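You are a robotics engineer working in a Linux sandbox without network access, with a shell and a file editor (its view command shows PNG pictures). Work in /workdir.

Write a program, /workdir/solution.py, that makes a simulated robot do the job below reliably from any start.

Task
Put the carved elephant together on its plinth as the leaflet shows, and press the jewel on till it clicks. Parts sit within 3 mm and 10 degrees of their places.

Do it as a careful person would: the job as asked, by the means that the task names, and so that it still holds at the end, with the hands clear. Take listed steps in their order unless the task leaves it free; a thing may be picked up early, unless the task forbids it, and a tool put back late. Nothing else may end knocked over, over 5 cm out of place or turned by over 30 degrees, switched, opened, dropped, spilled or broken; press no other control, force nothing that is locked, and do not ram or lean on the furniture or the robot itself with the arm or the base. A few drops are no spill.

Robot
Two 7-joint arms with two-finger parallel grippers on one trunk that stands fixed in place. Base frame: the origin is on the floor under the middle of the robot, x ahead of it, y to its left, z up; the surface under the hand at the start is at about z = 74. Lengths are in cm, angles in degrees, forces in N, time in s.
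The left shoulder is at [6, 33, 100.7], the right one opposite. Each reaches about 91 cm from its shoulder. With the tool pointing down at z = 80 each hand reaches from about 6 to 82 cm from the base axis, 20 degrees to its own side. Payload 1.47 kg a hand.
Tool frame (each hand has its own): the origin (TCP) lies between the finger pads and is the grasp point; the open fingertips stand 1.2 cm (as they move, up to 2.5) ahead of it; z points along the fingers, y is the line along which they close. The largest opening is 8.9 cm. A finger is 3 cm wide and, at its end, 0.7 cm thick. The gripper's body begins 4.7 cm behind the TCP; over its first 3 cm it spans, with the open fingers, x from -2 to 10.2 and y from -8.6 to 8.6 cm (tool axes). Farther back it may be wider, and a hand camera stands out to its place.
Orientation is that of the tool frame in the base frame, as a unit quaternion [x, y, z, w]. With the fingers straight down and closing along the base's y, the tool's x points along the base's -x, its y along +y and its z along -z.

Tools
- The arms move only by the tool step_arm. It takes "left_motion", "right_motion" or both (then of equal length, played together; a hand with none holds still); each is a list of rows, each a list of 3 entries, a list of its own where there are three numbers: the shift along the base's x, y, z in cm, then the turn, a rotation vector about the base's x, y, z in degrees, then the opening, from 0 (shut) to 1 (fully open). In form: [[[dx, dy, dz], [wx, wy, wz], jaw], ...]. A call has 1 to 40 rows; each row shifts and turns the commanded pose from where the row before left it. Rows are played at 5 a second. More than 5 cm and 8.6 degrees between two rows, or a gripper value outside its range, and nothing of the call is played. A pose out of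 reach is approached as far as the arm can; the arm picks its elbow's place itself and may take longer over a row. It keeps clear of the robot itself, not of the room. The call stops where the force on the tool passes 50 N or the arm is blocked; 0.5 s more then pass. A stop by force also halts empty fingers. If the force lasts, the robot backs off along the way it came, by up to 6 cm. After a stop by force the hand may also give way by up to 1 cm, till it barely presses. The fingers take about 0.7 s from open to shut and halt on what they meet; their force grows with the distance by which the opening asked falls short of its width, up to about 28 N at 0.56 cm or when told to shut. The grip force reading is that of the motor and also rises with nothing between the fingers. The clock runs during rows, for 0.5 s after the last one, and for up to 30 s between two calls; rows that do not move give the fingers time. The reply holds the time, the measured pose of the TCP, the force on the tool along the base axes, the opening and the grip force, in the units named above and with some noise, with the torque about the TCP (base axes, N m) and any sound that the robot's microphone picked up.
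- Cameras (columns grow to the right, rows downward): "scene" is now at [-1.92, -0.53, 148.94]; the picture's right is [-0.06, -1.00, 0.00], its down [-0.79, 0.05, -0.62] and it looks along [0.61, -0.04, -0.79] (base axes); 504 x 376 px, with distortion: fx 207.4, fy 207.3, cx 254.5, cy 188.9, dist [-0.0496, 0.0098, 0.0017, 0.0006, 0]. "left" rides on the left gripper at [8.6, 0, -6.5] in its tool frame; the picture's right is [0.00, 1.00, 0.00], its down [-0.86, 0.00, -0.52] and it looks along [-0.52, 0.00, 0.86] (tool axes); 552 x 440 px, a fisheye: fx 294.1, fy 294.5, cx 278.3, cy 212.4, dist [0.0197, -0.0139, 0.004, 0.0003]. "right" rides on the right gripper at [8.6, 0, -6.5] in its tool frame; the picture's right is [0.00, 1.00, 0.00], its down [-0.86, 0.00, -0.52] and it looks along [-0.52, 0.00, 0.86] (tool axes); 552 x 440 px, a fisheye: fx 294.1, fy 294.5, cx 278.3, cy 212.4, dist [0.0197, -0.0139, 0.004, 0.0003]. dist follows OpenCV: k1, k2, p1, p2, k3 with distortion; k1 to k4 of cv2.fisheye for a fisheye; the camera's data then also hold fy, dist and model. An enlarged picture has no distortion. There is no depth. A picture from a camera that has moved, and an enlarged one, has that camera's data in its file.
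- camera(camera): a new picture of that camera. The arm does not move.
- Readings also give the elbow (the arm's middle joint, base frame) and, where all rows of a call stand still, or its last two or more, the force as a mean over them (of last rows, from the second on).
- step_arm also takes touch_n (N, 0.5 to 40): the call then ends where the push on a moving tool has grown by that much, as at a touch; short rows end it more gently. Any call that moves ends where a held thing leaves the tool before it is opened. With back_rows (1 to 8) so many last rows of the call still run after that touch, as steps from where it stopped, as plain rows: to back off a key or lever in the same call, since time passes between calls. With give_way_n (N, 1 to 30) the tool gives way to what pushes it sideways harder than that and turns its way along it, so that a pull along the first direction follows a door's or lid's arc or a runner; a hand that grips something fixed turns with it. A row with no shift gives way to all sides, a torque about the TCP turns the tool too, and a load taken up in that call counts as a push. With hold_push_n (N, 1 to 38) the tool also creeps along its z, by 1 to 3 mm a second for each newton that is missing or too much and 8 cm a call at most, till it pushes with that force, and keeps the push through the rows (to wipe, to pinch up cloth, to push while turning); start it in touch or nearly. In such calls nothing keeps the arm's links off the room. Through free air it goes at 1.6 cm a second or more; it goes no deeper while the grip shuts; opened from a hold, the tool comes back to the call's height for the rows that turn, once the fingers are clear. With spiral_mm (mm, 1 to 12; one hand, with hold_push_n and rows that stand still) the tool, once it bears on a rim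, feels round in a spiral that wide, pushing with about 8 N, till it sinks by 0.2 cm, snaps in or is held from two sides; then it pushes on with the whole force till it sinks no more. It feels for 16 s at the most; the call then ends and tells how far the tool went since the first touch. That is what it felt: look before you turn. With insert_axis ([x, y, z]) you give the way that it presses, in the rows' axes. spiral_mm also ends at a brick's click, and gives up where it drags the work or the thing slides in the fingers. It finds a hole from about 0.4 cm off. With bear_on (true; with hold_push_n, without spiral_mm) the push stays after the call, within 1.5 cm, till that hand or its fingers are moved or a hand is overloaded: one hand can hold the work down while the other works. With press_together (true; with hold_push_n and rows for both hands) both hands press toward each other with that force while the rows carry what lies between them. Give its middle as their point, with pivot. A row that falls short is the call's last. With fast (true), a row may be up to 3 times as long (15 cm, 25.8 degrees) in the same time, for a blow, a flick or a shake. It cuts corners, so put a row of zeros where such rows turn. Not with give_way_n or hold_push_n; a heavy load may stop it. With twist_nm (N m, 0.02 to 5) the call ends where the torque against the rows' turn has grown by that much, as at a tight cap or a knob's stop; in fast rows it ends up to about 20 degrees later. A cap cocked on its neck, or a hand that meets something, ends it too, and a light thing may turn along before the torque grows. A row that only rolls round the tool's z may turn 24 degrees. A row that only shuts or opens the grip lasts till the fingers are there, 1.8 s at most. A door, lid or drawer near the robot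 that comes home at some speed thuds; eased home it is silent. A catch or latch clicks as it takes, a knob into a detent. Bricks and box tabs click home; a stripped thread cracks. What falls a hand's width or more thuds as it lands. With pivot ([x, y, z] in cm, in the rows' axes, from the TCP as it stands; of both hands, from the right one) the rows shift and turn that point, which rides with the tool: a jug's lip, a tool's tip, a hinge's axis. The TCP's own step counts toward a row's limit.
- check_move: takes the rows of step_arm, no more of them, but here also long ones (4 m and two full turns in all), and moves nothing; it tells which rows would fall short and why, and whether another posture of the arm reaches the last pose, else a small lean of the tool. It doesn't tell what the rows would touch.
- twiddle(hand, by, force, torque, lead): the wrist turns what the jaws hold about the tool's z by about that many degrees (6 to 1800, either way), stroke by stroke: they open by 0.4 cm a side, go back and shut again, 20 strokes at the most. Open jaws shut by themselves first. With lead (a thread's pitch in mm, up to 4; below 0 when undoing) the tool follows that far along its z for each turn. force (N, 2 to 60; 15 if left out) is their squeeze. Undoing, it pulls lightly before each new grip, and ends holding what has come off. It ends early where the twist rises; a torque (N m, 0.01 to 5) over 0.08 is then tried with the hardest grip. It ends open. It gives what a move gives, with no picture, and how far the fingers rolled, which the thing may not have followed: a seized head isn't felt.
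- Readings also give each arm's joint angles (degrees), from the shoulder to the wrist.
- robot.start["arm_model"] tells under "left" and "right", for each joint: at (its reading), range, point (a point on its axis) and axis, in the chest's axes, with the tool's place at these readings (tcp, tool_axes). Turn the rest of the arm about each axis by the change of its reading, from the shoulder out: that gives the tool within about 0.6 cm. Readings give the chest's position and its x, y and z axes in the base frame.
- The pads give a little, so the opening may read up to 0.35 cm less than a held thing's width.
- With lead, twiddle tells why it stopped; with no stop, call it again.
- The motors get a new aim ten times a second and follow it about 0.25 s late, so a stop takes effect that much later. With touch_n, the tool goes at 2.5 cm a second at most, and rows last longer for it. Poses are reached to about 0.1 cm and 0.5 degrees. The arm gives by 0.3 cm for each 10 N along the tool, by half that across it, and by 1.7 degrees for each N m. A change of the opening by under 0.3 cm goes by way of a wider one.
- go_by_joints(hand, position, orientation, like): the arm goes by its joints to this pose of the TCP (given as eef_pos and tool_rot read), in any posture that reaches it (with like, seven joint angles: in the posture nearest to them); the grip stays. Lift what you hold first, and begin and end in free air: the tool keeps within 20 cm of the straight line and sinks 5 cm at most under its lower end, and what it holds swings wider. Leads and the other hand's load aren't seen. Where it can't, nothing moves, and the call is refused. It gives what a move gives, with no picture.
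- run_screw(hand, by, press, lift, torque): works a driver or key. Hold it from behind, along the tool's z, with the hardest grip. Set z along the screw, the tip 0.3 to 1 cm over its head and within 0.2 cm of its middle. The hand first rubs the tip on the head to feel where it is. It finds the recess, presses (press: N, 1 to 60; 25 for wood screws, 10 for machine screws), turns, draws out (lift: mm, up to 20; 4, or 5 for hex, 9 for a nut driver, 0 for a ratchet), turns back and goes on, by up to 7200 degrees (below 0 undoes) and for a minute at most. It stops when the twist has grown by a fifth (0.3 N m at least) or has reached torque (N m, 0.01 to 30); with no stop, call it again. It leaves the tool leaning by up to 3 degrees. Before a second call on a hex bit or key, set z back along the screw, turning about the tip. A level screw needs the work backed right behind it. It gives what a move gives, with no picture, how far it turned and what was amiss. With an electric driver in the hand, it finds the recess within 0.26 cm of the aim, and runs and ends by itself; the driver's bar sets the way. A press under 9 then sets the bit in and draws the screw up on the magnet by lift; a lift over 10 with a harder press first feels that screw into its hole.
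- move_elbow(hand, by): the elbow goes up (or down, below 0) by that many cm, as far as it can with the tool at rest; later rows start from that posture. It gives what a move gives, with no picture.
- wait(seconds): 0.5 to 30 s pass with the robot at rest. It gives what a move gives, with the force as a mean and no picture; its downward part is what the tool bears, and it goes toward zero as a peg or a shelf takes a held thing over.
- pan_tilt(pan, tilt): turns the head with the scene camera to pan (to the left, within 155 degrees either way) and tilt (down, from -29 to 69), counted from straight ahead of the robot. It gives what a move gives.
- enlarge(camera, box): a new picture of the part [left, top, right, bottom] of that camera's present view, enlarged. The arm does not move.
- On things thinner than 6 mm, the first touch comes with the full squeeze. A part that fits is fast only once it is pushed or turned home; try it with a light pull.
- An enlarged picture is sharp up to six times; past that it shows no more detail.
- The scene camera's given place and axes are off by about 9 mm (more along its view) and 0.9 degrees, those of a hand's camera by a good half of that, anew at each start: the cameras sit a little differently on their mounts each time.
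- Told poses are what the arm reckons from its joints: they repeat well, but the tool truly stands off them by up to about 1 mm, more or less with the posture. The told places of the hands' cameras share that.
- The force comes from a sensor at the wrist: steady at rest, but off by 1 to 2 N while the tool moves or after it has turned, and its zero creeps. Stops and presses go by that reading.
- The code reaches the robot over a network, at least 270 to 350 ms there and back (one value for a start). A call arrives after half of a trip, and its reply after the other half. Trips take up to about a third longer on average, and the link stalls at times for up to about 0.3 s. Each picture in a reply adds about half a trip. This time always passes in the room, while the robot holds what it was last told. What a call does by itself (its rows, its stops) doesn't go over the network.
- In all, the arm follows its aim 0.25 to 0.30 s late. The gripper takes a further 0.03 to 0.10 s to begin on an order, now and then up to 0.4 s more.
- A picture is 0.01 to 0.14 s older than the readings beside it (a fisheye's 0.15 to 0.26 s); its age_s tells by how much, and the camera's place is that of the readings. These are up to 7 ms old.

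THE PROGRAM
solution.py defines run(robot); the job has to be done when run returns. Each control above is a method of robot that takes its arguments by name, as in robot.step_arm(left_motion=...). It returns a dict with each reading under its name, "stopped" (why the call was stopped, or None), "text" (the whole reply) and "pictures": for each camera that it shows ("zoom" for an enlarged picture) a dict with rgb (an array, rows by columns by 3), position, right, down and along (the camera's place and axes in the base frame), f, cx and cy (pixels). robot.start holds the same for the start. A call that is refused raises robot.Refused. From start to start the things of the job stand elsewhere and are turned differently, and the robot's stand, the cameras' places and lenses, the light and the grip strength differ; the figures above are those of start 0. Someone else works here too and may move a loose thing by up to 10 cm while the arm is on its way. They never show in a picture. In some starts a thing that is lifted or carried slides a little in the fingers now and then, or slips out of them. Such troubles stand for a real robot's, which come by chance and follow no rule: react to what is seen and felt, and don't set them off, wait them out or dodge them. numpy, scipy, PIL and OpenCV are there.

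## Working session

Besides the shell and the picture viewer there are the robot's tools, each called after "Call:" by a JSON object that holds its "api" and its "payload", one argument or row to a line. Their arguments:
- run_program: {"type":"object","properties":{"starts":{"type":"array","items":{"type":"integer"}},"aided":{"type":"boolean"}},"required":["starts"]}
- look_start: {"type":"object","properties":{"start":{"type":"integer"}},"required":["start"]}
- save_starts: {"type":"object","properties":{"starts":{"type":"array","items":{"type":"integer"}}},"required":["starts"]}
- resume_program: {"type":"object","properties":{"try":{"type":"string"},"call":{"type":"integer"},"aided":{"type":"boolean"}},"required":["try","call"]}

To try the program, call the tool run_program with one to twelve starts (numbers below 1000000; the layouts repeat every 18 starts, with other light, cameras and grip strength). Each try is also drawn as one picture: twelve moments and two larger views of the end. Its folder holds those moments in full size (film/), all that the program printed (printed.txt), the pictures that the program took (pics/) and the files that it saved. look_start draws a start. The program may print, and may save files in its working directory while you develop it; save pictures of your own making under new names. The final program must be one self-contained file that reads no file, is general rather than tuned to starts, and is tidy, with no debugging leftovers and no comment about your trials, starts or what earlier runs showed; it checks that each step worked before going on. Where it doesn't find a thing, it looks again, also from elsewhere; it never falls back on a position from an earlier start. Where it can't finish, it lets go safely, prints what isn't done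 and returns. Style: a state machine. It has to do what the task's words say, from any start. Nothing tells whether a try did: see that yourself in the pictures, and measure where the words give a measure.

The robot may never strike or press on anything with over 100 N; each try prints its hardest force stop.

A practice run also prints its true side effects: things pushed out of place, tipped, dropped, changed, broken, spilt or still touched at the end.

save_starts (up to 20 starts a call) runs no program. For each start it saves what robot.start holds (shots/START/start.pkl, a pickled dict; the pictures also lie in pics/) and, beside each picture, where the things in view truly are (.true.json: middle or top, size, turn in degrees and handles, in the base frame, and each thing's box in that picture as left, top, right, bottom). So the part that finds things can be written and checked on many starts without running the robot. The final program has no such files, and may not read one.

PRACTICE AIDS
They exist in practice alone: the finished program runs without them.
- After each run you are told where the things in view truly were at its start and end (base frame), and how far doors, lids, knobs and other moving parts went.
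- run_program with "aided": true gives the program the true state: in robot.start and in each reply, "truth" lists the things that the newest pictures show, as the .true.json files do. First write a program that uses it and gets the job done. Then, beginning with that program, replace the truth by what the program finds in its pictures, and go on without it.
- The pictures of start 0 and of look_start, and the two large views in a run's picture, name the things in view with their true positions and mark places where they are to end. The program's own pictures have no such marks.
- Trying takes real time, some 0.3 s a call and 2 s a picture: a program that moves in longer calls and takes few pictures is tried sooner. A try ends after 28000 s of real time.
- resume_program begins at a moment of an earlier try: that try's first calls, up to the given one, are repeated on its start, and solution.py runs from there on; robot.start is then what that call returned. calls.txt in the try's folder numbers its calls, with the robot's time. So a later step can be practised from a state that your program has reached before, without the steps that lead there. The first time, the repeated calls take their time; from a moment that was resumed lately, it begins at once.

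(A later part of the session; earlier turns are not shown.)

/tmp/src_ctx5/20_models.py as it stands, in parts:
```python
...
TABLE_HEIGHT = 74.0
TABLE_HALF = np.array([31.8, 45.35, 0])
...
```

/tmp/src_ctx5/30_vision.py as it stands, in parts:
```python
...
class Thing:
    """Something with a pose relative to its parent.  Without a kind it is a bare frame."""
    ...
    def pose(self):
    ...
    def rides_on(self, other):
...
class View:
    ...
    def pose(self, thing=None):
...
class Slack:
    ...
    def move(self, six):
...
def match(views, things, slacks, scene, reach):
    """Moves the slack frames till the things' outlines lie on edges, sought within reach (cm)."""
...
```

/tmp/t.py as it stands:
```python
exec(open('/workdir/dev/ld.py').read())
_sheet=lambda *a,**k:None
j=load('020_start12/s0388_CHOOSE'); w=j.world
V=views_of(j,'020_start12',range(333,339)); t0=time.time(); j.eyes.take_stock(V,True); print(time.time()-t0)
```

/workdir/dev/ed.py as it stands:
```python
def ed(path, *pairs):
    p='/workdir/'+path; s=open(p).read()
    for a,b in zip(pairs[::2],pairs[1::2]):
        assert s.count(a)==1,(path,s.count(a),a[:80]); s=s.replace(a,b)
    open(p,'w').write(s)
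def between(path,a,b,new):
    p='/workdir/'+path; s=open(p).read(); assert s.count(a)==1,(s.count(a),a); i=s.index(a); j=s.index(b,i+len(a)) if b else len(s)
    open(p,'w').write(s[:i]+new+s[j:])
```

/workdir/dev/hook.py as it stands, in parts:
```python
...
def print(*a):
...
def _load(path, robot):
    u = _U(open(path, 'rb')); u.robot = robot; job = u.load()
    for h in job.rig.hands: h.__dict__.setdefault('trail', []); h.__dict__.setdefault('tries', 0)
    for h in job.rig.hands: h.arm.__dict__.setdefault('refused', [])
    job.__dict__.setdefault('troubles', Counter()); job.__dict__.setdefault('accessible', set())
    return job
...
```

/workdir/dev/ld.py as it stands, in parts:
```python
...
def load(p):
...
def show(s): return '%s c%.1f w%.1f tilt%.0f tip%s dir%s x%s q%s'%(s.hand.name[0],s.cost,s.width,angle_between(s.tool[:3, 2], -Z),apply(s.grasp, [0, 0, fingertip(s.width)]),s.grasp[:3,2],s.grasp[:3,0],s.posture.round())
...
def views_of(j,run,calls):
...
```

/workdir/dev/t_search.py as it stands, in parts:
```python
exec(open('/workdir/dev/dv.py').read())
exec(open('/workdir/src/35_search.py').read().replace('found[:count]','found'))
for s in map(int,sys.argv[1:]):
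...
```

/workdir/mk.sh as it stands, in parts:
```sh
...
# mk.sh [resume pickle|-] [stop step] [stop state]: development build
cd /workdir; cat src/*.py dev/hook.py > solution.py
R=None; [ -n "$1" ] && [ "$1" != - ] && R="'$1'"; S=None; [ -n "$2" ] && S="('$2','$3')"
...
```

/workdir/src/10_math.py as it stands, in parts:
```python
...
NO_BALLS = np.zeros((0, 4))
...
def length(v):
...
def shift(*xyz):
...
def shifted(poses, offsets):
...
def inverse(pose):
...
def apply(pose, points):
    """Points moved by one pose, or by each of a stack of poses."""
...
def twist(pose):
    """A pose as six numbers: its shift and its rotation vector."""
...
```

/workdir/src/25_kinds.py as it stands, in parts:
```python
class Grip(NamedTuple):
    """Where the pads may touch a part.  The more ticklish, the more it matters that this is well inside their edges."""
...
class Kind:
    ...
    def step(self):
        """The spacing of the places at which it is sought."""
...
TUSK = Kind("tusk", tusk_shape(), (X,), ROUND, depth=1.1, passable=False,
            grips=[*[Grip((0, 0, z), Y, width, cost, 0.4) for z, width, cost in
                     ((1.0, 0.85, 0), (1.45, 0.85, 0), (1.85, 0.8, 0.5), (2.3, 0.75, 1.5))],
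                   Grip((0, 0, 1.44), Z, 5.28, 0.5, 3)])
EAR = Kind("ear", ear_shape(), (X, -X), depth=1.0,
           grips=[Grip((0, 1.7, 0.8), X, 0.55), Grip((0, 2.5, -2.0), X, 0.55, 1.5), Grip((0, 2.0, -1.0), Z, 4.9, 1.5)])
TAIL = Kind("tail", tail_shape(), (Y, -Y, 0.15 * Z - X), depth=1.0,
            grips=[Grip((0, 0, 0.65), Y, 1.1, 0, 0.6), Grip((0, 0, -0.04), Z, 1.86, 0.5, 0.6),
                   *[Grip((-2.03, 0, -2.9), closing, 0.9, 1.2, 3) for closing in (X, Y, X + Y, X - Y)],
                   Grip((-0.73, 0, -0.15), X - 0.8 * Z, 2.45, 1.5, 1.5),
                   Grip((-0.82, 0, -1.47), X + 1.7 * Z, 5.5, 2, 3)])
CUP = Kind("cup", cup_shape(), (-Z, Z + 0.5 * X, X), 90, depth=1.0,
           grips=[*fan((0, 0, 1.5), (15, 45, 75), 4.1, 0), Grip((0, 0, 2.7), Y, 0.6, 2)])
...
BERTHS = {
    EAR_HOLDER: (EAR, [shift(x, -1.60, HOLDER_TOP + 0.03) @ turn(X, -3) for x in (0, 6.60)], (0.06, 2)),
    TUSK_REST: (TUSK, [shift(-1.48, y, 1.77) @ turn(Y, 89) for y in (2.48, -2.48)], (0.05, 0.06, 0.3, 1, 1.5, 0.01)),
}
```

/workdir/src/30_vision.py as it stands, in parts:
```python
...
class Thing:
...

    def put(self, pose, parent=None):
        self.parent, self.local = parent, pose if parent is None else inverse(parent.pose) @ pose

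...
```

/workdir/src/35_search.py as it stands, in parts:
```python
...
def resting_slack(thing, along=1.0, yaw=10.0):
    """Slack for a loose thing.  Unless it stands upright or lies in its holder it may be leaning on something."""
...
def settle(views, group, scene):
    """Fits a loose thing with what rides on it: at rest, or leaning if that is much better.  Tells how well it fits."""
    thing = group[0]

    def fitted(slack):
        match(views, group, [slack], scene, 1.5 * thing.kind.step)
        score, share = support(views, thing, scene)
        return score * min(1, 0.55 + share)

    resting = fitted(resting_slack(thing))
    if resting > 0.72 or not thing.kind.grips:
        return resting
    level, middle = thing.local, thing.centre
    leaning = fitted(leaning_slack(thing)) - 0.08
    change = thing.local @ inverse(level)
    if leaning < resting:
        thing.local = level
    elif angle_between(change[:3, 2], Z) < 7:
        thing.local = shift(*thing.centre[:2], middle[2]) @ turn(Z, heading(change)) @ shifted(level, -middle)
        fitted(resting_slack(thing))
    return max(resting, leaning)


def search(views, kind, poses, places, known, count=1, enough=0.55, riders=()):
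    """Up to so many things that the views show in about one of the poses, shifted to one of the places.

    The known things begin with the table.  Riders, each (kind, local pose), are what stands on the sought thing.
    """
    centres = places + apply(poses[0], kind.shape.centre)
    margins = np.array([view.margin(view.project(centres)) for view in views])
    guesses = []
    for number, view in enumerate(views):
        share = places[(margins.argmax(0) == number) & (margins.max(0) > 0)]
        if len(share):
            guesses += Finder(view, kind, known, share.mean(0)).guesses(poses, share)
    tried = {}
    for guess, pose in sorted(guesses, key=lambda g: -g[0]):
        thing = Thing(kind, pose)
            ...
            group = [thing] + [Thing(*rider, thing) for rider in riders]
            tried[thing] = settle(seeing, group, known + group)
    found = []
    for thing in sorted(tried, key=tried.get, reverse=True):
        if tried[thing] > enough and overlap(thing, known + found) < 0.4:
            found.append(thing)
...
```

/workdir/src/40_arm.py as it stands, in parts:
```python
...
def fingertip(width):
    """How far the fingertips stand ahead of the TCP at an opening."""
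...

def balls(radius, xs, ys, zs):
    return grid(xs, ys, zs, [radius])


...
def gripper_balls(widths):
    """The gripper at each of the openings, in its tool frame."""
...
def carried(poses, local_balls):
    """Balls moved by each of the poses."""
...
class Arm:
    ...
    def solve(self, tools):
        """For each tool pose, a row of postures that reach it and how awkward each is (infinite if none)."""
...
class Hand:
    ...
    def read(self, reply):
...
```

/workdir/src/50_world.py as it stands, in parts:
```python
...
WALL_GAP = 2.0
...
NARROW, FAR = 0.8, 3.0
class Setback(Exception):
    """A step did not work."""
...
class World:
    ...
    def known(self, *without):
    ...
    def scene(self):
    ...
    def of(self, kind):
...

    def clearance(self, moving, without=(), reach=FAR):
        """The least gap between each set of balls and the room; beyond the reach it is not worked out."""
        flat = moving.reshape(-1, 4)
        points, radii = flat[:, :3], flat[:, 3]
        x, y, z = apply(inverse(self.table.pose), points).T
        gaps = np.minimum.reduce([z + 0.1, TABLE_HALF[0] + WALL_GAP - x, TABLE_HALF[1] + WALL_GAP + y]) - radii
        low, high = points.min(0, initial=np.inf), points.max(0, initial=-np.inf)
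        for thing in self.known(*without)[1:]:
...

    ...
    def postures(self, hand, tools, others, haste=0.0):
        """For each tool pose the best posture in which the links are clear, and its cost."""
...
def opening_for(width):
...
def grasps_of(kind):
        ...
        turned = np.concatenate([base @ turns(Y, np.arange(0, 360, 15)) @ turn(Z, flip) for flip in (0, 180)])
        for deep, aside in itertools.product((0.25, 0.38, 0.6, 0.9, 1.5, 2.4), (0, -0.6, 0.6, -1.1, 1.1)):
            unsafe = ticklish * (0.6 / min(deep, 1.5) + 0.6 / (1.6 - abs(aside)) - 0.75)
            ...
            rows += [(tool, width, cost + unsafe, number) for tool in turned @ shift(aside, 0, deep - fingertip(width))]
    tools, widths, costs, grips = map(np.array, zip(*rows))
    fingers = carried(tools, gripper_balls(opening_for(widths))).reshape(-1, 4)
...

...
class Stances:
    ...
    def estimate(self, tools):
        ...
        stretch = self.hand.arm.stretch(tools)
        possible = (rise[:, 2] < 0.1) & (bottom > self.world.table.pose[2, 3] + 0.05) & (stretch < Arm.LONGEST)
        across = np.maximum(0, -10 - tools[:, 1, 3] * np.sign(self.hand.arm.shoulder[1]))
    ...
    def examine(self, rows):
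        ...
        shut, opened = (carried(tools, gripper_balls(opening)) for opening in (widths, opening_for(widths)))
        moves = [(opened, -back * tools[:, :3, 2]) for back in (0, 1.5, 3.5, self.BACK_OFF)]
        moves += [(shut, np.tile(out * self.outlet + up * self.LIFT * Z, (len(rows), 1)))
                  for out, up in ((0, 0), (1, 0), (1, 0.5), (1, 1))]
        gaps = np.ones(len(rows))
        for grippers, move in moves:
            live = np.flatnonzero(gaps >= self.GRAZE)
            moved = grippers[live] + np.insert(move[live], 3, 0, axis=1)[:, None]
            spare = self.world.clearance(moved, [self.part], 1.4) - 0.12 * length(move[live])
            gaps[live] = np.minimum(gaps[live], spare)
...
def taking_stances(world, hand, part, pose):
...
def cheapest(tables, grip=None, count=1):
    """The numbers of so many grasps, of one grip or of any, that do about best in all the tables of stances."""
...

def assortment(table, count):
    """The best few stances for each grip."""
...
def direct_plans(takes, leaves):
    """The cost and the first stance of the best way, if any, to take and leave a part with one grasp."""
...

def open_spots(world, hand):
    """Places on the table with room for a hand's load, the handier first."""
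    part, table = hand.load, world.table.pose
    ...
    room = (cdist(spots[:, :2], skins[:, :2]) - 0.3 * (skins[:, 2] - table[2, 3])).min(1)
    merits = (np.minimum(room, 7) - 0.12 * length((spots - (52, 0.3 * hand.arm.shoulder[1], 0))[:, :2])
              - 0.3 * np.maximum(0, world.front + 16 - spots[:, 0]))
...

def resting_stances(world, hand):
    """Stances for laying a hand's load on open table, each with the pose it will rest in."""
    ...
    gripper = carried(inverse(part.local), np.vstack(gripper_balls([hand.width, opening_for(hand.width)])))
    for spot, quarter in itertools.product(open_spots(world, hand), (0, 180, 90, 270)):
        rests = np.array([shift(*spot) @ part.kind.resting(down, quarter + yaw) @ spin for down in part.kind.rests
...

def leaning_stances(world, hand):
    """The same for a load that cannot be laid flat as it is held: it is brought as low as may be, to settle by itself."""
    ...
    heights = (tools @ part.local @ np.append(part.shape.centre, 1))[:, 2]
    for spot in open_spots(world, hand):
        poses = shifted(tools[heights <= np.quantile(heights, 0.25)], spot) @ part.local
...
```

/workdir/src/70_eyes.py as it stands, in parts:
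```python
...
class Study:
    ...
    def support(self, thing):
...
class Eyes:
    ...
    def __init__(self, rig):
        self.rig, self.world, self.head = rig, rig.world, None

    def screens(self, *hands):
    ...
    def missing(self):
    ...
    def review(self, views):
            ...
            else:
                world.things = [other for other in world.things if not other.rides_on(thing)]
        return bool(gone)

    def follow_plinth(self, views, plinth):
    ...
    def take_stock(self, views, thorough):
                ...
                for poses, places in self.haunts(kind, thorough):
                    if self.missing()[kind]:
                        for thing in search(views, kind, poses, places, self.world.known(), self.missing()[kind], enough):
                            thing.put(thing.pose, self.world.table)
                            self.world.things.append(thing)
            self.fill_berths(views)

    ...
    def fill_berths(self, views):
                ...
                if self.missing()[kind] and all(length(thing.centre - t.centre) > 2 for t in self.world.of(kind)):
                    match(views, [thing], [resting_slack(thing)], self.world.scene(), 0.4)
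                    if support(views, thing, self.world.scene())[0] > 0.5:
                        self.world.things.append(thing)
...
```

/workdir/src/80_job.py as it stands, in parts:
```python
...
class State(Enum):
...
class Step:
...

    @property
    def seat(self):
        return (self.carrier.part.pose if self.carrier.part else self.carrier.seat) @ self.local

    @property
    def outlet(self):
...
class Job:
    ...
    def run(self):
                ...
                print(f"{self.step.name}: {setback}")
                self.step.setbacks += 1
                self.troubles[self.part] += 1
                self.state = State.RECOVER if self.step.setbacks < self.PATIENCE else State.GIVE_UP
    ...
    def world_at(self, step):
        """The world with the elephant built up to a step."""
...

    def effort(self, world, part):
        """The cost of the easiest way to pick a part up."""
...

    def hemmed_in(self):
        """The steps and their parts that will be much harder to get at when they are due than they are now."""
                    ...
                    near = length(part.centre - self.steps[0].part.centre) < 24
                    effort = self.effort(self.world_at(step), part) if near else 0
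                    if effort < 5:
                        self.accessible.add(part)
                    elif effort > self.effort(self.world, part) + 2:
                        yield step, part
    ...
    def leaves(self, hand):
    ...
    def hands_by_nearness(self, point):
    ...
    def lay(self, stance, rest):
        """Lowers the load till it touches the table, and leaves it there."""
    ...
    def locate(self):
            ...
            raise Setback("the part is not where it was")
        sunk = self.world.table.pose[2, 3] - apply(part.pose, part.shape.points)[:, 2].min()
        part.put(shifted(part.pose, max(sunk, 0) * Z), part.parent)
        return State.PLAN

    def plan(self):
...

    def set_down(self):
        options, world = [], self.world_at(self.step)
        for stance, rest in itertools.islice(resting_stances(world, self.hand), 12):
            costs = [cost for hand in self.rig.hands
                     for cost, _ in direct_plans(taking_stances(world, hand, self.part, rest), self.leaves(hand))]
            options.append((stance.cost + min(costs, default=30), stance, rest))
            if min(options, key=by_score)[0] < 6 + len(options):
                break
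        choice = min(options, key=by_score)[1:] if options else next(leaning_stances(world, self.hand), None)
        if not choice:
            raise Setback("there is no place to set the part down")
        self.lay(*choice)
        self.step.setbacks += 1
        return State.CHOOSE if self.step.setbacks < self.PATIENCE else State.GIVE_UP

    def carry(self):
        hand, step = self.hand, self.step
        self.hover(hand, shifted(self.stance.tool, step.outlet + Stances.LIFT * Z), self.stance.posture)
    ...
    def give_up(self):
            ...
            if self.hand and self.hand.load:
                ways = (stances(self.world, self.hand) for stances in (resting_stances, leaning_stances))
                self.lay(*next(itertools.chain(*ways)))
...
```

View /workdir/v/a.png

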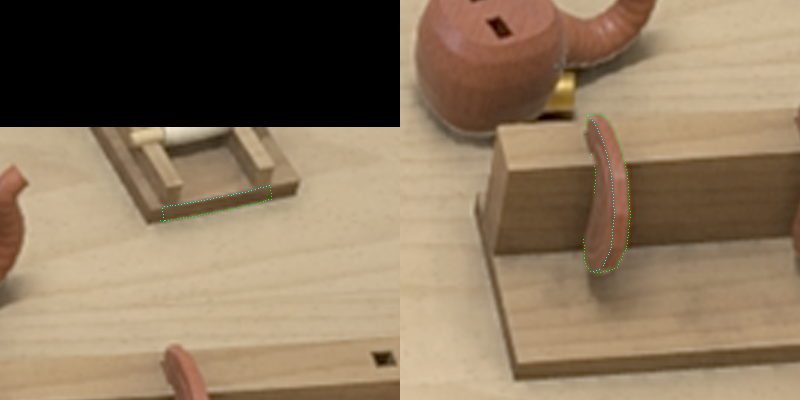

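```bash
cd /workdir; grep -A5 "def table_shape" src/20_models.py; grep "stock" runs/020_start16/log.txt | head -3 | cut -c1-700
```

```text
def table_shape():
    return Shape(("table", post((-0.05, *TABLE_HALF[:2]), (0, *TABLE_HALF[:2]))))


def finger_shape():
    """Its origin is in the plane of the pad, at the tip; y points outward."""
  10    9.4   stock plinth 0.69 [53.  1.], body 0.77 [53. 32.], head 0.88 [ 67. -25.], leg 0.85 [87. 26.], leg 0.85 [41. 22.], leg 0.80 [61. 30.], leg 0.80 [61. 14.], jewel 0.87 [ 53. -14.], cup 0.92 [ 47. -14.], ear holder 0.93 [ 58. -31.], leg holder 0.94 [69. 23.], tusk rest 0.93 [ 76. -36.], tail 0.96 [ 43. -41.], ear 0.88 [ 58. -31.], tusk 0.86 [ 79. -36.], tusk 0.69 [ 74. -37.], saddle 0.61 [54. 18.] MISSING ['ear']
  10    9.4   stock ear 0.65 [ 73. -36.] MISSING []
```

```bash
cd /workdir; export OMP_NUM_THREADS=1 OPENBLAS_NUM_THREADS=1; cat > /tmp/t2.py <<'EOF'
exec(open('/workdir/dev/ld.py').read())
for run in ['020_start%d'%s for s in (16,18,12,6,7,9,10,11,14,15,19,22)]+['019_start%d'%s for s in (2,3,5)]:
  j=load(run+'/s0010_CAL'); w=j.world; V=views_of(j,run,range(5,11)); w.things=[t for t in w.things if t.kind not in (EAR,TUSK)]; out=[]
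  for K in BERTHS:
    h=w.of(K)[0]
    for berth in BERTHS[K][1]:
        b=Thing(BERTHS[K][0],berth,h); s0=support(V,b,w.scene())[0]; match(V,[b],[resting_slack(b)],w.scene(),.4); s1=support(V,b,w.scene())[0]; d=twist(inverse(berth)@b.local)
        b.local=berth;  match(V,[b],[resting_slack(b)],w.scene(),.15); s2=support(V,b,w.scene())[0]
        out.append('%.2f %.2f %.2f'%(s0,s1,s2)+(' %s'%d if s1<.6 else ''))
  print(run,' | '.join(out))
EOF
python3 /tmp/t2.py
```

```text
020_start16 0.88 0.88 0.88 | 0.72 0.49 0.72 [ 0.02  0.05 -0.04 -3.67  0.26  5.67] | 0.81 0.86 0.86 | 0.79 0.69 0.76
020_start18 0.70 0.75 0.72 | 0.55 0.55 0.56 [-0.05  0.01 -0.01 -1.04  1.63 -1.81] | 0.75 0.80 0.80 | 0.78 0.77 0.77
020_start12 0.59 0.72 0.72 | 0.76 0.82 0.69 | 0.78 0.87 0.87 | 0.88 0.87 0.87
020_start6 0.91 0.92 0.92 | 0.60 0.86 0.86 | 0.54 0.86 0.86 | 0.75 0.81 0.81
020_start7 0.84 0.85 0.85 | 0.77 0.75 0.74 | 0.68 0.72 0.73 | 0.77 0.76 0.79
020_start9 0.80 0.85 0.85 | 0.45 0.77 0.77 | 0.77 0.78 0.78 | 0.81 0.86 0.83
020_start10 0.86 0.87 0.87 | 0.76 0.75 0.76 | 0.78 0.79 0.80 | 0.73 0.81 0.74
020_start11 0.82 0.83 0.83 | 0.76 0.73 0.74 | 0.77 0.83 0.83 | 0.70 0.75 0.74
020_start14 0.86 0.87 0.87 | 0.76 0.81 0.81 | 0.81 0.84 0.84 | 0.80 0.82 0.82
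020_start15 0.89 0.88 0.89 | 0.85 0.88 0.88 | 0.72 0.79 0.79 | 0.73 0.79 0.80
020_start19 0.78 0.92 0.93 | 0.87 0.88 0.87 | 0.73 0.84 0.84 | 0.85 0.86 0.86
020_start22 0.81 0.88 0.88 | 0.73 0.77 0.73 | 0.72 0.83 0.75 | 0.88 0.79 0.85
019_start2 0.81 0.84 0.84 | 0.78 0.78 0.80 | 0.69 0.68 0.68 | 0.72 0.75 0.75
019_start3 0.92 0.93 0.93 | 0.88 0.89 0.89 | 0.77 0.83 0.83 | 0.87 0.86 0.86
019_start5 0.82 0.84 0.84 | 0.78 0.81 0.81 | 0.68 0.72 0.73 | 0.74 0.75 0.75
```

```bash
cd /workdir; cat > /tmp/e.py <<'EOF'
exec(open('/workdir/dev/ed.py').read())
ed('src/35_search.py','''    if leaning < resting:
''','''    if leaning < resting or thing.bottom < min(bottom, TABLE_HEIGHT) - 0.6:
''','level, middle = thing.local, thing.centre','level, middle, bottom = thing.local, thing.centre, thing.bottom',
'enough=0.55, riders=()):','enough=0.55, riders=(), phantoms=()):',
'''are what stands on the sought thing.
''','''are what stands on the sought thing.
    A thing needs more support at the place of a phantom, which was seen there before and then was not.
''',
'''            tried[thing] = settle(seeing, group, known + group)
''','''            tried[thing] = settle(seeing, group, known + group)
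            tried[thing] -= 0.12 * sum(other.kind is kind and length(other.centre - thing.centre) < 1.5
                                       for other in phantoms)
''')
ed('src/35_search.py','''    if leaning < resting or thing.bottom < min(bottom, TABLE_HEIGHT) - 0.6:''','''    if leaning < resting or thing.bottom < TABLE_HEIGHT - 0.7:''','level, middle, bottom = thing.local, thing.centre, thing.bottom','level, middle = thing.local, thing.centre',
'''    if resting > 0.72 or not thing.kind.grips:
        return resting
''','''    if thing.kind.grips and thing.bottom < TABLE_HEIGHT - 0.7:
        return 0.0
    if resting > 0.72 or not thing.kind.grips:
        return resting
''')
ed('src/30_vision.py','''    def put(self, pose, parent=None):''','''    @property
    def bottom(self):
        return apply(self.pose, self.shape.points)[:, 2].min()

    def put(self, pose, parent=None):''')
ed('src/80_job.py','''        sunk = self.world.table.pose[2, 3] - apply(part.pose, part.shape.points)[:, 2].min()
        part.put(shifted(part.pose, max(sunk, 0) * Z), part.parent)
''','''        part.put(shifted(part.pose, max(self.world.table.pose[2, 3] - part.bottom, 0) * Z), part.parent)
''')
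ed('src/70_eyes.py','''        self.rig, self.world, self.head = rig, rig.world, None
''','''        self.rig, self.world, self.head, self.phantoms = rig, rig.world, None, []
''','''                world.things = [other for other in world.things if not other.rides_on(thing)]
''','''                world.things = [other for other in world.things if not other.rides_on(thing)]
                self.phantoms.append(thing)
''','''                    if self.missing()[kind]:
                        for thing in search(views, kind, poses, places, self.world.known(), self.missing()[kind], enough):
                            thing.put(thing.pose, self.world.table)
                            self.world.things.append(thing)
''','''                    count, known = self.missing()[kind], self.world.known()
                    if not count:
                        break
                    for thing in search(views, kind, poses, places, known, count, enough, phantoms=self.phantoms):
                        thing.put(thing.pose, self.world.table)
                        self.world.things.append(thing)
''','''self.world.scene(), 0.4)
                    if support(views, thing, self.world.scene())[0] > 0.5:''','''self.world.scene(), 0.15)
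                    if support(views, thing, self.world.scene())[0] > 0.5:''')
ed('dev/hook.py',"job.__dict__.setdefault('troubles'","job.eyes.__dict__.setdefault('phantoms', []); job.__dict__.setdefault('troubles'")
EOF
python3 /tmp/e.py; ./mk.sh -; export OMP_NUM_THREADS=1 OPENBLAS_NUM_THREADS=1; (python3 /tmp/t.py; python3 dev/t_stock.py 020_start{10,22} )& python3 dev/t_stock.py 020_start{16,9,11}; wait; ls runs/020_start{9,22,10,14,11,16}/s00[45]*CHOOSE.pkl; ls runs/020_start9/*PLAN.pkl | tail -1;  ls runs/020_start22/*PLAN.pkl | tail -1; cat v/pk.txt
```

```text
   0    0.0   stock head 0.83 [ 50. -13.] MISSING []
17.391854763031006
020_start16 36s 19 19 ['plinth d0.0 s0.69/1.00 t0', 'ear d6.6 s0.72/0.89 t4', 'saddle d0.0 s0.61/1.00 t0'] []
020_start9 48s 19 19 [] []
020_start10 86s 19 19 ['plinth d0.0 s0.72/1.00 t0', 'tail d0.0 s0.62/0.56 t101'] []
020_start11 49s 19 19 ['saddle d0.0 s0.69/1.00 t0'] []
020_start22 38s 19 19 ['body d0.0 s0.69/1.00 t0'] []
runs/020_start10/s0048_CHOOSE.pkl
runs/020_start14/s0048_CHOOSE.pkl
runs/020_start22/s0048_CHOOSE.pkl
runs/020_start9/s0048_CHOOSE.pkl
runs/020_start9/s0699_PLAN.pkl
runs/020_start22/s0792_PLAN.pkl
019_start0/s0048_CHOOSE
019_start1/s0048_CHOOSE
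019_start2/s0048_CHOOSE
019_start3/s0048_CHOOSE
019_start4/s0048_CHOOSE
019_start5/s0049_CHOOSEls: cannot access 'runs/020_start11/s00[45]*CHOOSE.pkl': No such file or directory
ls: cannot access 'runs/020_start16/s00[45]*CHOOSE.pkl': No such file or directory
```

```bash
cd /workdir; for s in 11 16; do tail -3 runs/020_start$s/log.txt | cut -c1-220; cat runs/020_start$s/printed.txt; tail -2 runs/020_start$s/calls.txt; ls -la --time-style=full-iso runs/020_start$s | tail -7 | cut -c24-; done; free -m; cat /sys/fs/cgroup/memory.max /sys/fs/cgroup/memory.events 2>/dev/null; df -h /workdir | tail -1
```

```text
  29   82.7     go_b l [ 60.36 -12.43  86.9 ] F [0.2, -0.1, -0.4] w 8.88 q [ 17  41  23  88  18  33 -65] dq 1 
  32   96.7     go_b l [ 41.11  25.14 115.92] F [0.8, -0.2, -0.2] w 8.88 q [-40 -27  37 104  16  98  -1] dq 2 
  33   99.1     go_b r [ 43.01 -16.88 100.12] F [-0.2, -0.1, -0.4] w 8.88 q [ 14 -35  14 155 -12  29  66] dq 1 
34 100.5 s wait
35 100.9 s enlarge
nt 1306311 1970-01-01 00:00:00.000000000 +0000 film.png
nt    1529 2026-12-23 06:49:56.932656919 +0000 log.txt
nt    4096 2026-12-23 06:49:59.233903842 +0000 pics
nt       0 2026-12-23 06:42:30.716676959 +0000 printed.txt
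nt    6692 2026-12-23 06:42:32.412746177 +0000 s0000_SURVEY.pkl
nt   11532 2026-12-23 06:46:53.895110445 +0000 s0010_CALIBRATE.pkl
nt  123029 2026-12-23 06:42:30.370665285 +0000 solution.py
  40  105.1     go_b r [50.41 -7.2  90.05] F [0.7, 0.5, 0.5] w 8.88 q [ 10   7   9 126  52  44  24] dq 2 
  43  117.2     go_b r [ 40.46 -10.44  89.15] F [0.7, 0.5, 0.4] w 8.88 q [ 14 -17  20 156  64  21 139] dq 1 
  46  130.0     go_b r [46.38  3.1  88.74] F [0.7, 0.4, 0.2] w 8.88 q [ 52  14  -8 115 -12  44  72] dq 2 
47 131.4 s wait
48 131.8 s enlarge
nt 1329246 1970-01-01 00:00:00.000000000 +0000 film.png
nt    2086 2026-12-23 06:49:51.732657153 +0000 log.txt
nt    4096 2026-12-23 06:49:54.222290055 +0000 pics
nt       0 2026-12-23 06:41:58.494555058 +0000 printed.txt
nt    6692 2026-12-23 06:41:58.987151518 +0000 s0000_SURVEY.pkl
nt   11532 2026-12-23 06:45:15.758806271 +0000 s0010_CALIBRATE.pkl
nt  123029 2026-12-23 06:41:58.155321694 +0000 solution.py
               total        used        free      shared  buff/cache   available
Mem:            3984         367        3334          13         519        3617
Swap:              0           0           0
/dev/vda        252G  4.5G   77G   6% /
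```

```bash
cd /workdir; export OMP_NUM_THREADS=1 OPENBLAS_NUM_THREADS=1; cat > /tmp/t3.py <<'EOF'
exec(open('/workdir/dev/ld.py').read())
import resource
for p in sys.argv[1:]:
    j=load(p); t0=time.time()
    try: j.plan(); print(p,show(j.stance),'%.0fs'%(time.time()-t0), resource.getrusage(0).ru_maxrss//1024,'MB')
    except Setback as e: print(p,e)
EOF
python3 /tmp/t3.py 020_start9/s0699_PLAN & python3 /tmp/t3.py 020_start22/s0792_PLAN; wait
```

```text
   0    0.0 PLAN tail (real 0 cpu 0)
   0    0.0 PLAN tail (real 0 cpu 0)
   0    0.0   stance right cost 8.9 tilt 9 tip [-0.95 -0.6  -0.04] dir [-0.71  0.71 -0.  ] q [ 9. 53. 10. 69.  1. 60. 24.]
020_start22/s0792_PLAN r c8.9 w1.9 tilt9 tip[-0.95 -0.6  -0.04] dir[-0.71  0.71 -0.  ] x[-0.71 -0.71  0.  ] q[ 9. 53. 10. 69.  1. 60. 24.] 2s 188 MB
   0    0.0   stance right cost 10.8 tilt 9 tip [-1.12  0.16 -0.64] dir [-0.09  0.99 -0.12] q [-35.  -5.  12. 160.  18.  30. -48.]
020_start9/s0699_PLAN r c10.8 w2.5 tilt9 tip[-1.12  0.16 -0.64] dir[-0.09  0.99 -0.12] x[0.62 0.15 0.77] q[-35.  -5.  12. 160.  18.  30. -48.] 3s 188 MB
```

```bash
cd /workdir; export OMP_NUM_THREADS=1 OPENBLAS_NUM_THREADS=1; for s in 19 22 9 10 14 15; do echo 020_start$s/s00*_CHOOSE; done | timeout 570 xargs -P2 -I{} sh -c 'python3 dev/dry.py "{}" 2>&1 | tail -3 | cut -c1-600'
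```

```text
020_start22/s00*_CHOOSE sim 821 calls 759 pics 347 cpu 135 HO ['tail'] SD ['tail', 'left tusk', 'right tusk'] {'The elephant is together and the jewel has clicked.': 1} costs ['13.1', '13.1', '4.7', '4.7', '7.3', '7.3']
020_start19/s00*_CHOOSE sim 856 calls 783 pics 362 cpu 158 HO ['tail'] SD ['jewel', 'left tusk', 'right tusk', 'tail'] {'The elephant is together and the jewel has clicked.': 1} costs ['42.5', '42.5', '6.4']
020_start9/s00*_CHOOSE sim 737 calls 719 pics 351 cpu 123 HO ['tail'] SD ['left tusk', 'tail'] {'The elephant is together and the jewel has clicked.': 1} costs ['10.0', '28.3', '28.3', '6.4']
020_start10/s00*_CHOOSE sim 660 calls 552 pics 224 cpu 149 HO ['leg 3'] SD ['right tusk', 'right tusk', 'right tusk', 'right tusk', 'right tusk', 'right tusk'] {'Not done: right tusk, left ear, right ear, tail, cup, jewel': 1} costs ['8.9', '6.6', '6.6', '5.1', '5.1', '4.9', '4.9', '4.9', '4.9', '4.9', '4.9', '4.9', '4.9']
020_start14/s00*_CHOOSE sim 625 calls 611 pics 289 cpu 79 HO [] SD ['right tusk'] {'tail: neither hand can get at the part': 6, 'Not done: tail, cup, jewel': 1} costs ['6.2', '5.1', '5.1']
020_start15/s00*_CHOOSE sim 753 calls 715 pics 347 cpu 78 HO ['tail'] SD ['left tusk', 'right tusk'] {'The elephant is together and the jewel has clicked.': 1} costs ['4.7', '4.7', '6.5', '6.5', '9.0', '4.4']
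```

```bash
cd /workdir; grep -A1 -E "PLAN right tusk|SET_DOWN right" v/dry_10.txt | grep -v "^--" | cut -c1-190 | head -12; grep -E "stance" v/dry_19.txt | cut -c1-170| tail -9;  export OMP_NUM_THREADS=1 OPENBLAS_NUM_THREADS=1; cat > /tmp/t3.py <<'EOF'
exec(open('/workdir/dev/ld.py').read())
j=load('dry/14'); w=j.world; t=w.of(TAIL)[0]; print(twist(t.pose),t.centre,'wall',w.table.pose[1,3]-TABLE_HALF[1]-2,'front',w.front,[(o.kind.name,o.centre) for o in w.things if length(o.centre-t.centre)<20]); print(t.pose)
h=j.rig.hands[1]; T=taking_stances(w,h,t,t.pose); rows=np.flatnonzero(np.isfinite(T.costs[:,0])); G=T.grasps
tools=t.pose@G.tools[rows]; g=w.clearance(carried(tools,gripper_balls(opening_for(G.widths[rows]))),[t])
for n in np.unique(G.grips):
    m=(G.grips[rows]==n)&(g>-.05); 
    if m.any():
        k=np.flatnonzero(m)[:300]; opt,c=h.arm.solve(tools[k]); q,c2=w.postures(h,tools[k],NO_BALLS)
        print(n,(G.grips[rows]==n).sum(),m.sum(),np.isfinite(c.min(1)).sum(),np.isfinite(c2).sum())
    else: print(n,(G.grips[rows]==n).sum(),0)
EOF
python3 /tmp/t3.py
```

```text
 393  427.9 PLAN right tusk (real 54 cpu 55)
 393  427.9   stance right cost 6.6 tilt 30 tip [ 0.14 -1.41  1.44] dir [-0.71 -0.71  0.  ] q [ -2.  62.  -2.  64.  28.  29. -48.]
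 403  442.5 SET_DOWN right tusk (real 62 cpu 62)
 404  444.0     go_b r [ 80.41 -33.71  93.98] F [0, 0, 0] w 5.28 q [  0  38  -4  77  24  39 -42] dq 0  heard: snap
 417  465.6 PLAN right tusk (real 76 cpu 76)
 417  465.6   stance right cost 5.1 tilt 30 tip [0.22 0.   3.44] dir [-0.87  0.    0.5 ] q [  11.   39.   15.   98.    3.   72. -156.]
 427  482.4 SET_DOWN right tusk (real 83 cpu 83)
 428  485.0     go_b r [ 68.03 -16.97  83.79] F [0, 0, 0] w 0.75 q [ -2  32  14 104  33  30 -78] dq 0  heard: snap
 439  500.9 PLAN right tusk (real 93 cpu 93)
 439  500.9   stance right cost 4.9 tilt 30 tip [0.22 0.   3.44] dir [-0.87  0.    0.5 ] q [ -3.  40.  16. 103.  36.  23. -84.]
 455  520.4 SET_DOWN right tusk (real 97 cpu 97)
 456  522.5     go_b l [ 58.27   7.71 110.9 ] F [0, 0, 0] w 7.7 q [  2   1  33 104 -36  55 -47] dq 0  heard: snap
 562  619.9   stance right cost 42.5 tilt 44 tip [-2.03 -0.51 -3.95] dir [-0.    0.71 -0.71] q [  9.  66. -18.  63. -38.  24.  84.]
 573  636.7   stance right cost 42.5 tilt 44 tip [-2.03 -0.51 -3.95] dir [-0.    0.71 -0.71] q [  9.  66. -18.  63. -38.  24.  84.]
 585  656.2   stance left cost 6.4 tilt 0 tip [-2.03  0.38 -2.9 ] dir [-0.  1. -0.] q [19. 50.  9. 78. -8. 53.  0.]
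 599  676.9   stance right cost 2.7 tilt 15 tip [-0.64  0.    0.56] dir [-0.26  0.   -0.97] q [27. 39. -3. 79. -7. 49. 30.]
 613  695.0   stance right cost 1.4 tilt 15 tip [-0.65  0.01  0.56] dir [-0.26  0.   -0.97] q [27. 39. -3. 79. -7. 49. 30.]
 653  732.8   stance left cost 0.8 tilt 15 tip [-0.57 -0.57  0.79] dir [-0.18 -0.18 -0.97] q [ 10.  19.  15. 133.  21.  21. -72.]
 663  746.7   stance left cost 0.3 tilt 15 tip [-0.57 -0.58  0.79] dir [-0.18 -0.18 -0.97] q [ 24.  41.  11.  74.  -4.  51. -12.]
 699  779.5   stance left cost 0.9 tilt 15 tip [0.16 0.   0.82] dir [ 0.26  0.   -0.97] q [  3.  29.  14. 117.  14.  28. -72.]
 708  793.4   stance left cost 0.4 tilt 15 tip [0.13 0.08 0.82] dir [ 0.22  0.13 -0.97] q [ 39.  43.  -4.  65. -10.  63.  54.]
[  64.21  -47.54   74.74   38.84  -99.22 -100.65] [ 65.92 -47.85  74.66] wall -50.85484624758564 front 35.921986670938296 [('tusk rest', array([ 76.52, -38.41,  74.99])), ('tail', array([ 65.92, -47.85,  74.66]))]
[[ -0.71   0.05  -0.71  64.21]
 [ -0.71   0.01   0.71 -47.54]
 [  0.04   1.     0.03  74.74]
 [  0.     0.     0.     1.  ]]
0 0 0
1 72 0
2 22 3 3 3
3 0 0
4 0 0
5 0 0
6 98 0
7 68 3 3 3
```

```bash
cd /workdir; cat > /tmp/e.py <<'EOF'
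exec(open('/workdir/dev/ed.py').read())
between('src/50_world.py','        for deep, aside in itertools.product((0.25','    tools, widths, costs, grips','''        for deep, aside in itertools.product((0.27, 0.41, 0.6, 0.9, 1.5, 2.4), (0, -0.6, 0.6, -1.03, 1.03)):
            unsafe = ticklish * (0.6 / pad_margin(deep, aside) - 0.4) + 0.3 * abs(aside)
            rows += [(tool, width, cost + unsafe, number) for tool in turned @ shift(aside, 0, deep - fingertip(width))]
''')
ed('src/40_arm.py','''def balls(radius''','''def pad_margin(deep, aside):
    """How far inside a pad's rounded edge a point is that lies so far behind its tip and beside its middle."""
    beyond = np.array([0.5 - deep, abs(aside) - 1.0])
    return 0.5 - length(np.maximum(beyond, 0)) - min(beyond.max(), 0)


def balls(radius''')
ed('src/50_world.py','moves = [(opened, -back','moves = [(opened, 0.12, -back','moves += [(shut, np.tile','moves += [(shut, 0.06, np.tile','for grippers, move in moves','for grippers, flare, move in moves','- 0.12 * length(move[live])','- flare * length(move[live])')
EOF
python3 /tmp/e.py; export OMP_NUM_THREADS=1 OPENBLAS_NUM_THREADS=1; cat > /tmp/t3.py <<'EOF'
exec(open('/workdir/dev/ld.py').read())
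for p in ['020_start%d/s00*CHOOSE'%s for s in (14,19,22,9,10,18,6,7,12,15)]+['019_start%d/s00*CHOOSE'%s for s in (2,3,5)]:
    j=load(p); w=j.world; t=w.of(TAIL)[0]; print(p,t.centre)
    for h in j.rig.hands[1:]:
        T=taking_stances(w,h,t,t.pose)
        for s in sorted(assortment(T,1),key=lambda s:s.cost)[:2]: print('   ',s.grip,show(s)[:60],apply(inverse(s.grasp),np.array(TAIL.grips[s.grip].middle))-fingertip(s.width)*Z)
EOF
python3 /tmp/t3.py &
cat > /tmp/t4.py <<'EOF'
exec(open('/workdir/dev/ld.py').read())
j=load('dry/10'); w=j.world; t=j.part; print(t.centre,j.step.name,j.step.seat[:3,3],j.step.seat[:3,2]); o=[]
for h in j.rig.hands:
    for s in sorted(assortment(j.leaves(h),2),key=lambda s:s.cost)[:6]: o.append((s.grip,show(s),apply(inverse(s.grasp),np.array(TUSK.grips[s.grip].middle))-fingertip(s.width)*Z))
time.sleep(30)
for x in o: print(*x)
EOF
python3 /tmp/t4.py > /tmp/o4; wait; cat /tmp/o4
```

```text
020_start14/s00*CHOOSE [ 65.92 -47.85  74.61]
    7 r c14.6 w5.5 tilt61 tip[-0.17  0.75 -1.85] dir[ 0.74 -0.51 - [-1.03  0.   -0.27]
020_start19/s00*CHOOSE [ 85.56 -38.75  74.58]
    2 r c9.7 w0.9 tilt29 tip[-2.03 -0.28 -3.93] dir[-0.    0.87 -0 [-1.03  0.   -0.27]
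    7 r c10.0 w5.5 tilt33 tip[ 0.06 -0.29 -1.99] dir[ 0.44  0.86 - [-1.03  0.   -0.27]
020_start22/s00*CHOOSE [ 68.45 -10.52  75.42]
    7 r c10.0 w5.5 tilt30 tip[-1.06 -1.03 -1.33] dir[-0.86  0.01   [-1.03  0.   -0.27]
020_start9/s00*CHOOSE [ 33.95 -43.55  75.06]
    6 r c14.6 w2.5 tilt6 tip[-1.39  0.11 -0.98] dir[-0.09  0.99 -0 [ 1.03  0.   -0.27]
020_start10/s00*CHOOSE [ 57.33 -15.59  75.92]
    7 r c5.7 w5.5 tilt20 tip[-1.34  0.   -1.17] dir[-0.86  0.01  0 [-0.  -0.  -0.6]
    3 r c15.9 w0.9 tilt19 tip[-2.78  0.   -3.66] dir[-0.87  0.     [ 1.03  0.   -0.27]
020_start18/s00*CHOOSE [63.99 -9.43 74.62]
    1 r c2.3 w1.9 tilt6 tip[ 1.03  0.27 -0.04] dir[ 0.  1. -0.] x[ [ 1.03  0.   -0.27]
    6 r c6.4 w2.5 tilt6 tip[-0.12  0.42  0.61] dir[-0.09  0.99 -0. [-1.03 -0.   -0.27]
020_start6/s00*CHOOSE [ 65.45 -11.5   74.52]
    1 r c2.7 w1.9 tilt4 tip[ 1.03  0.27 -0.04] dir[ 0.  1. -0.] x[ [-1.03  0.   -0.27]
    6 r c6.7 w2.5 tilt7 tip[-0.76  0.27 -0.18] dir[-0.09  0.99 -0. [-0.   -0.   -0.27]
020_start7/s00*CHOOSE [ 72.13 -37.46  74.39]
    1 r c2.4 w1.9 tilt21 tip[ 1.06 -0.01 -0.04] dir[ 0.26  0.97 -0 [-1.03  0.   -0.27]
    6 r c6.1 w2.5 tilt7 tip[-1.39  0.11 -0.98] dir[-0.09  0.99 -0. [-1.03  0.   -0.27]
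020_start12/s00*CHOOSE [ 54.2  -18.24  74.6 ]
    6 r c7.6 w2.5 tilt6 tip[-1.4   0.25 -0.99] dir[-0.09  0.99 -0. [ 1.03  0.   -0.41]
    2 r c8.6 w0.9 tilt5 tip[-2.03  0.27 -2.9 ] dir[-0.  1. -0.] x[ [ 0.    0.   -0.27]
020_start15/s00*CHOOSE [ 53.1  -27.99  74.63]
    1 r c2.4 w1.9 tilt3 tip[ 1.03 -0.27 -0.04] dir[ 0. -1.  0.] x[ [ 1.03  0.   -0.27]
    6 r c4.9 w2.5 tilt4 tip[-1.13 -0.34 -0.65] dir[-0.07 -0.99 -0. [-0.6   0.   -0.41]
019_start2/s00*CHOOSE [ 37.3  -46.81  74.52]
    1 r c3.3 w1.9 tilt36 tip[ 1.03  0.28 -0.04] dir[ 0.5  -0.87  0 [-1.03  0.   -0.27]
    6 r c6.4 w2.5 tilt13 tip[-0.07 -0.11  0.68] dir[ 0.09 -0.99  0 [ 1.03 -0.   -0.27]
019_start3/s00*CHOOSE [ 59.56 -46.5   74.57]
    1 r c2.7 w1.9 tilt28 tip[-1.03  0.28 -0.04] dir[-0.5  -0.87  0 [ 1.03  0.   -0.27]
    7 r c7.6 w5.5 tilt29 tip[-1.76  0.17 -0.91] dir[-0.44 -0.86  0 [ 1.03  0.   -0.41]
019_start5/s00*CHOOSE [ 62.59 -27.14  74.59]
    1 r c2.5 w1.9 tilt6 tip[ 1.03  0.27 -0.04] dir[ 0.  1. -0.] x[ [ 1.03  0.   -0.27]
    7 r c7.3 w5.5 tilt9 tip[-1.77  0.14 -0.91] dir[-0.22  0.97  0. [-1.03  0.   -0.41]
[ 67.7  -17.55  74.35] right tusk [68.65  9.37 83.66] [0.38 0.91 0.14]
2 l c2.7 w0.8 tilt22 tip[-1.03 -0.    2.44] dir[-0.87  0.   -0.5 ] x[ 0.5   0.   -0.87] q[   9.   52.    3.   60.   20.   73. -108.] [ 1.03 -0.   -0.6 ]
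2 l c2.7 w0.8 tilt22 tip[1.03 0.   2.44] dir[ 0.87  0.   -0.5 ] x[-0.5   0.   -0.87] q[   9.   52.    3.   60.   20.   73. -108.] [ 1.03  0.   -0.6 ]
3 l c3.0 w0.8 tilt22 tip[0.82 0.   2.52] dir[ 0.87  0.   -0.5 ] x[-0.5   0.   -0.87] q[   9.   52.    3.   60.   20.   73. -108.] [ 0.6  0.  -0.6]
3 l c3.0 w0.8 tilt22 tip[-0.82 -0.    2.52] dir[-0.87  0.   -0.5 ] x[ 0.5   0.   -0.87] q[   9.   52.    3.   60.   20.   73. -108.] [ 0.6 -0.  -0.6]
1 l c3.2 w0.8 tilt39 tip[1.36 0.   1.54] dir[ 0.71  0.   -0.71] x[-0.71  0.   -0.71] q[   1.   47.    9.   75.   37.   62. -132.] [ 1.03  0.   -0.9 ]
1 l c3.2 w0.8 tilt39 tip[-1.36 -0.    1.54] dir[-0.71  0.   -0.71] x[ 0.71  0.   -0.71] q[   1.   47.    9.   75.   37.   62. -132.] [ 1.03  0.   -0.9 ]
3 r c12.8 w0.8 tilt41 tip[-0.    0.    3.49] dir[-0.87  0.    0.5 ] x[0.5  0.   0.87] q[ 14.  60.  24.  58.  22.  47. -54.] [-1.03  0.   -0.6 ]
3 r c12.8 w0.8 tilt41 tip[0.   0.   3.49] dir[0.87 0.   0.5 ] x[-0.5   0.    0.87] q[ 14.  60.  24.  58.  22.  47. -54.] [-1.03  0.   -0.6 ]
```

```bash
cd /workdir; cat > /tmp/e.py <<'EOF'
exec(open('/workdir/dev/ed.py').read())
between('src/25_kinds.py','            grips=[Grip((0, 0, 0.65), Y, 1.1','CUP = Kind','''            grips=[Grip((0, 0, 0.65), Y, 1.1, 0, 0.6), Grip((-0.1, 0, 0), Z, 1.97, 0.5, 0.8),
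                   Grip((0.18, 0, -0.04), Z + 0.36 * X, 2.0, 1), Grip((0.18, 0, -0.04), Z + 0.8 * X, 1.9, 2),
                   Grip((-0.48, 0, -0.03), Z - 0.55 * X, 2.3, 1, 1.5), Grip((-0.73, 0, -0.15), X - 0.8 * Z, 2.45, 1, 1.5),
                   Grip((-0.82, 0, -0.1), X, 2.75, 2, 1.5), Grip((-0.82, 0, -1.47), X + 1.7 * Z, 5.5, 3, 3),
                   *[Grip((-2.03, 0, -2.9), closing, 0.9, 1.2, 3) for closing in (X, Y, X + Y, X - Y)]])
''')
ed('src/50_world.py','''    def clearance(self, moving, without=(), reach=FAR):
        """The least gap between each set of balls and the room; beyond the reach it is not worked out."""
''','''    def clearance(self, moving, without=(), reach=FAR, feeling=False):
        """The least gap between each set of balls and the room; beyond the reach it is not worked out.

        Fingertips that feel their way may touch the table.
        """
''','''        gaps = np.minimum.reduce([z + 0.1, TABLE_HALF[0] + WALL_GAP - x, TABLE_HALF[1] + WALL_GAP + y]) - radii
''','''        above = np.where(feeling & (radii < 0.4), 0.35 + 4 * (z - radii), z - radii)
        gaps = np.minimum(above, np.minimum(TABLE_HALF[0] - x, TABLE_HALF[1] + y) + WALL_GAP - radii)
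''','(bottom > self.world.table.pose[2, 3] + 0.05)','(bottom > self.world.table.pose[2, 3] - 0.05)',
'''def open_spots(world, hand):
    """Places on the table with room for a hand's load, the handier first."""''','''def open_spots(world, hand, side):
    """Places on the table with room for a hand's load, first the handy ones near some y."""''',
'(52, 0.3 * hand.arm.shoulder[1], 0)','(52, side, 0)',
'def resting_stances(world, hand):','def resting_stances(world, hand, side):','open_spots(world, hand), (0','open_spots(world, hand, side), (0',
'def leaning_stances(world, hand):','def leaning_stances(world, hand, side):','in open_spots(world, hand):','in open_spots(world, hand, side):')
between('src/80_job.py','    def set_down(self):','        self.step.setbacks += 1\n        return State.CHOOSE if','''    def set_down(self):
        options, world = [], self.world_at(self.step)
        fitter = min(self.hands_by_nearness(self.part.centre), key=lambda hand: least_cost(self.leaves(hand)))
        side = 0.15 * self.hand.arm.shoulder[1] + 0.25 * fitter.arm.shoulder[1]
        for stance, rest in itertools.islice(resting_stances(world, self.hand, side), 24):
            costs = [cost for hand in self.rig.hands
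                     for cost, _ in direct_plans(taking_stances(world, hand, self.part, rest), self.leaves(hand))]
            if self.part.kind.passable:
                costs.append(self.effort(world, self.part, rest) + 6)
            options.append((stance.cost + min(costs + [30]), stance, rest))
            if min(options, key=by_score)[0] < 7 + 0.5 * len(options):
                break
        choice = min(options, key=by_score)[1:] if options else next(leaning_stances(world, self.hand, side), None)
        if not choice:
            raise Setback("there is no place to set the part down")
        self.lay(*choice)
''')
between('src/80_job.py','    def effort(self','    def hemmed_in','''    def effort(self, world, part, pose):
        """The cost of the easiest way to pick a part up."""
        return min(least_cost(taking_stances(world, hand, part, pose)) for hand in self.rig.hands)

''')
ed('src/80_job.py','self.effort(self.world_at(step), part)','self.effort(self.world_at(step), part, part.pose)','self.effort(self.world, part)','self.effort(self.world, part, part.pose)',
'ways = (stances(self.world, self.hand) for','ways = (stances(self.world, self.hand, 0) for')
ed('src/50_world.py','def assortment(','''def least_cost(table):
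    return min([table.stance(row).cost for row in cheapest([table])], default=np.inf)


def assortment(''')
EOF
python3 /tmp/e.py; export OMP_NUM_THREADS=1 OPENBLAS_NUM_THREADS=1; sed -i 's/(14,19,22,9,10,18,6,7,12,15)/(14,19,22,9,10,7,12)/; s/(2,3,5)/(2,3)/' /tmp/t3.py; python3 /tmp/t3.py & python3 dev/dry.py "020_start10/s00*_CHOOSE" | tail -3 | cut -c1-600; wait
```

```text
020_start14/s00*CHOOSE [ 65.92 -47.85  74.61]
    6 r c8.7 w2.8 tilt43 tip[-0.82  0.54 -1.02] dir[ 0.   -0.71 -0 [-1.03 -0.   -0.27]
    7 r c19.7 w5.5 tilt61 tip[-0.17  0.75 -1.85] dir[ 0.74 -0.51 - [-1.03  0.   -0.27]
020_start19/s00*CHOOSE [ 85.56 -38.75  74.58]
    7 r c11.8 w5.5 tilt33 tip[ 0.06 -0.29 -1.99] dir[ 0.44  0.86 - [-1.03  0.   -0.27]
    8 r c12.4 w0.9 tilt29 tip[-2.03 -0.28 -3.93] dir[-0.    0.87 - [-1.03  0.   -0.27]
020_start22/s00*CHOOSE [ 68.45 -10.52  75.42]
    7 r c11.0 w5.5 tilt30 tip[-1.06 -1.03 -1.33] dir[-0.86  0.01   [-1.03  0.   -0.27]
    2 r c11.5 w2.0 tilt9 tip[-0.39 -0.88  0.16] dir[-0.89  0.34  0 [-1.03  0.   -0.27]
020_start9/s00*CHOOSE [ 33.95 -43.55  75.06]
    5 r c14.1 w2.5 tilt6 tip[-1.39  0.11 -0.98] dir[-0.09  0.99 -0 [ 1.03  0.   -0.27]
020_start10/s00*CHOOSE [ 57.33 -15.59  75.92]
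    7 r c6.7 w5.5 tilt20 tip[-1.34  0.   -1.17] dir[-0.86  0.01  0 [-0.  -0.  -0.6]
    9 r c15.9 w0.9 tilt19 tip[-2.78  0.   -3.66] dir[-0.87  0.     [ 1.03  0.   -0.27]
020_start7/s00*CHOOSE [ 72.13 -37.46  74.39]
    1 r c3.3 w2.0 tilt21 tip[ 0.96 -0.01  0.  ] dir[ 0.26  0.97 -0 [-1.03 -0.   -0.27]
    2 r c4.2 w2.0 tilt10 tip[ 1.18  0.32 -0.4 ] dir[ 0.08  1.   -0 [-1.03  0.   -0.41]
020_start12/s00*CHOOSE [ 54.2  -18.24  74.6 ]
    6 r c6.8 w2.8 tilt5 tip[-0.82  0.27  0.93] dir[-0.  1. -0.] x[ [-1.03  0.   -0.27]
    5 r c7.1 w2.5 tilt6 tip[-1.4   0.25 -0.99] dir[-0.09  0.99 -0. [ 1.03  0.   -0.41]
019_start2/s00*CHOOSE [ 37.3  -46.81  74.52]
    1 r c4.2 w2.0 tilt36 tip[ 1.    0.16 -0.  ] dir[ 0.5  -0.87  0 [-1.03 -0.   -0.41]
    2 r c4.2 w2.0 tilt2 tip[ 1.11 -0.49 -0.38] dir[-0.08 -1.    0. [ 1.03  0.   -0.41]
019_start3/s00*CHOOSE [ 59.56 -46.5   74.57]
    1 r c3.7 w2.0 tilt28 tip[-1.13  0.28 -0.  ] dir[-0.5  -0.87  0 [ 1.03  0.   -0.27]
    2 r c4.9 w2.0 tilt48 tip[-0.74  0.52  0.29] dir[-0.72 -0.65  0 [-1.03 -0.   -0.41]
020_start10/s00*_CHOOSE sim 605 calls 524 pics 227 cpu 209 HO ['leg 3'] SD ['right tusk', 'right tusk', 'right tusk', 'right tusk', 'right tusk', 'right tusk'] {'Not done: right tusk, left ear, right ear, tail, cup, jewel': 1} costs ['8.0', '5.6', '5.6']
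```

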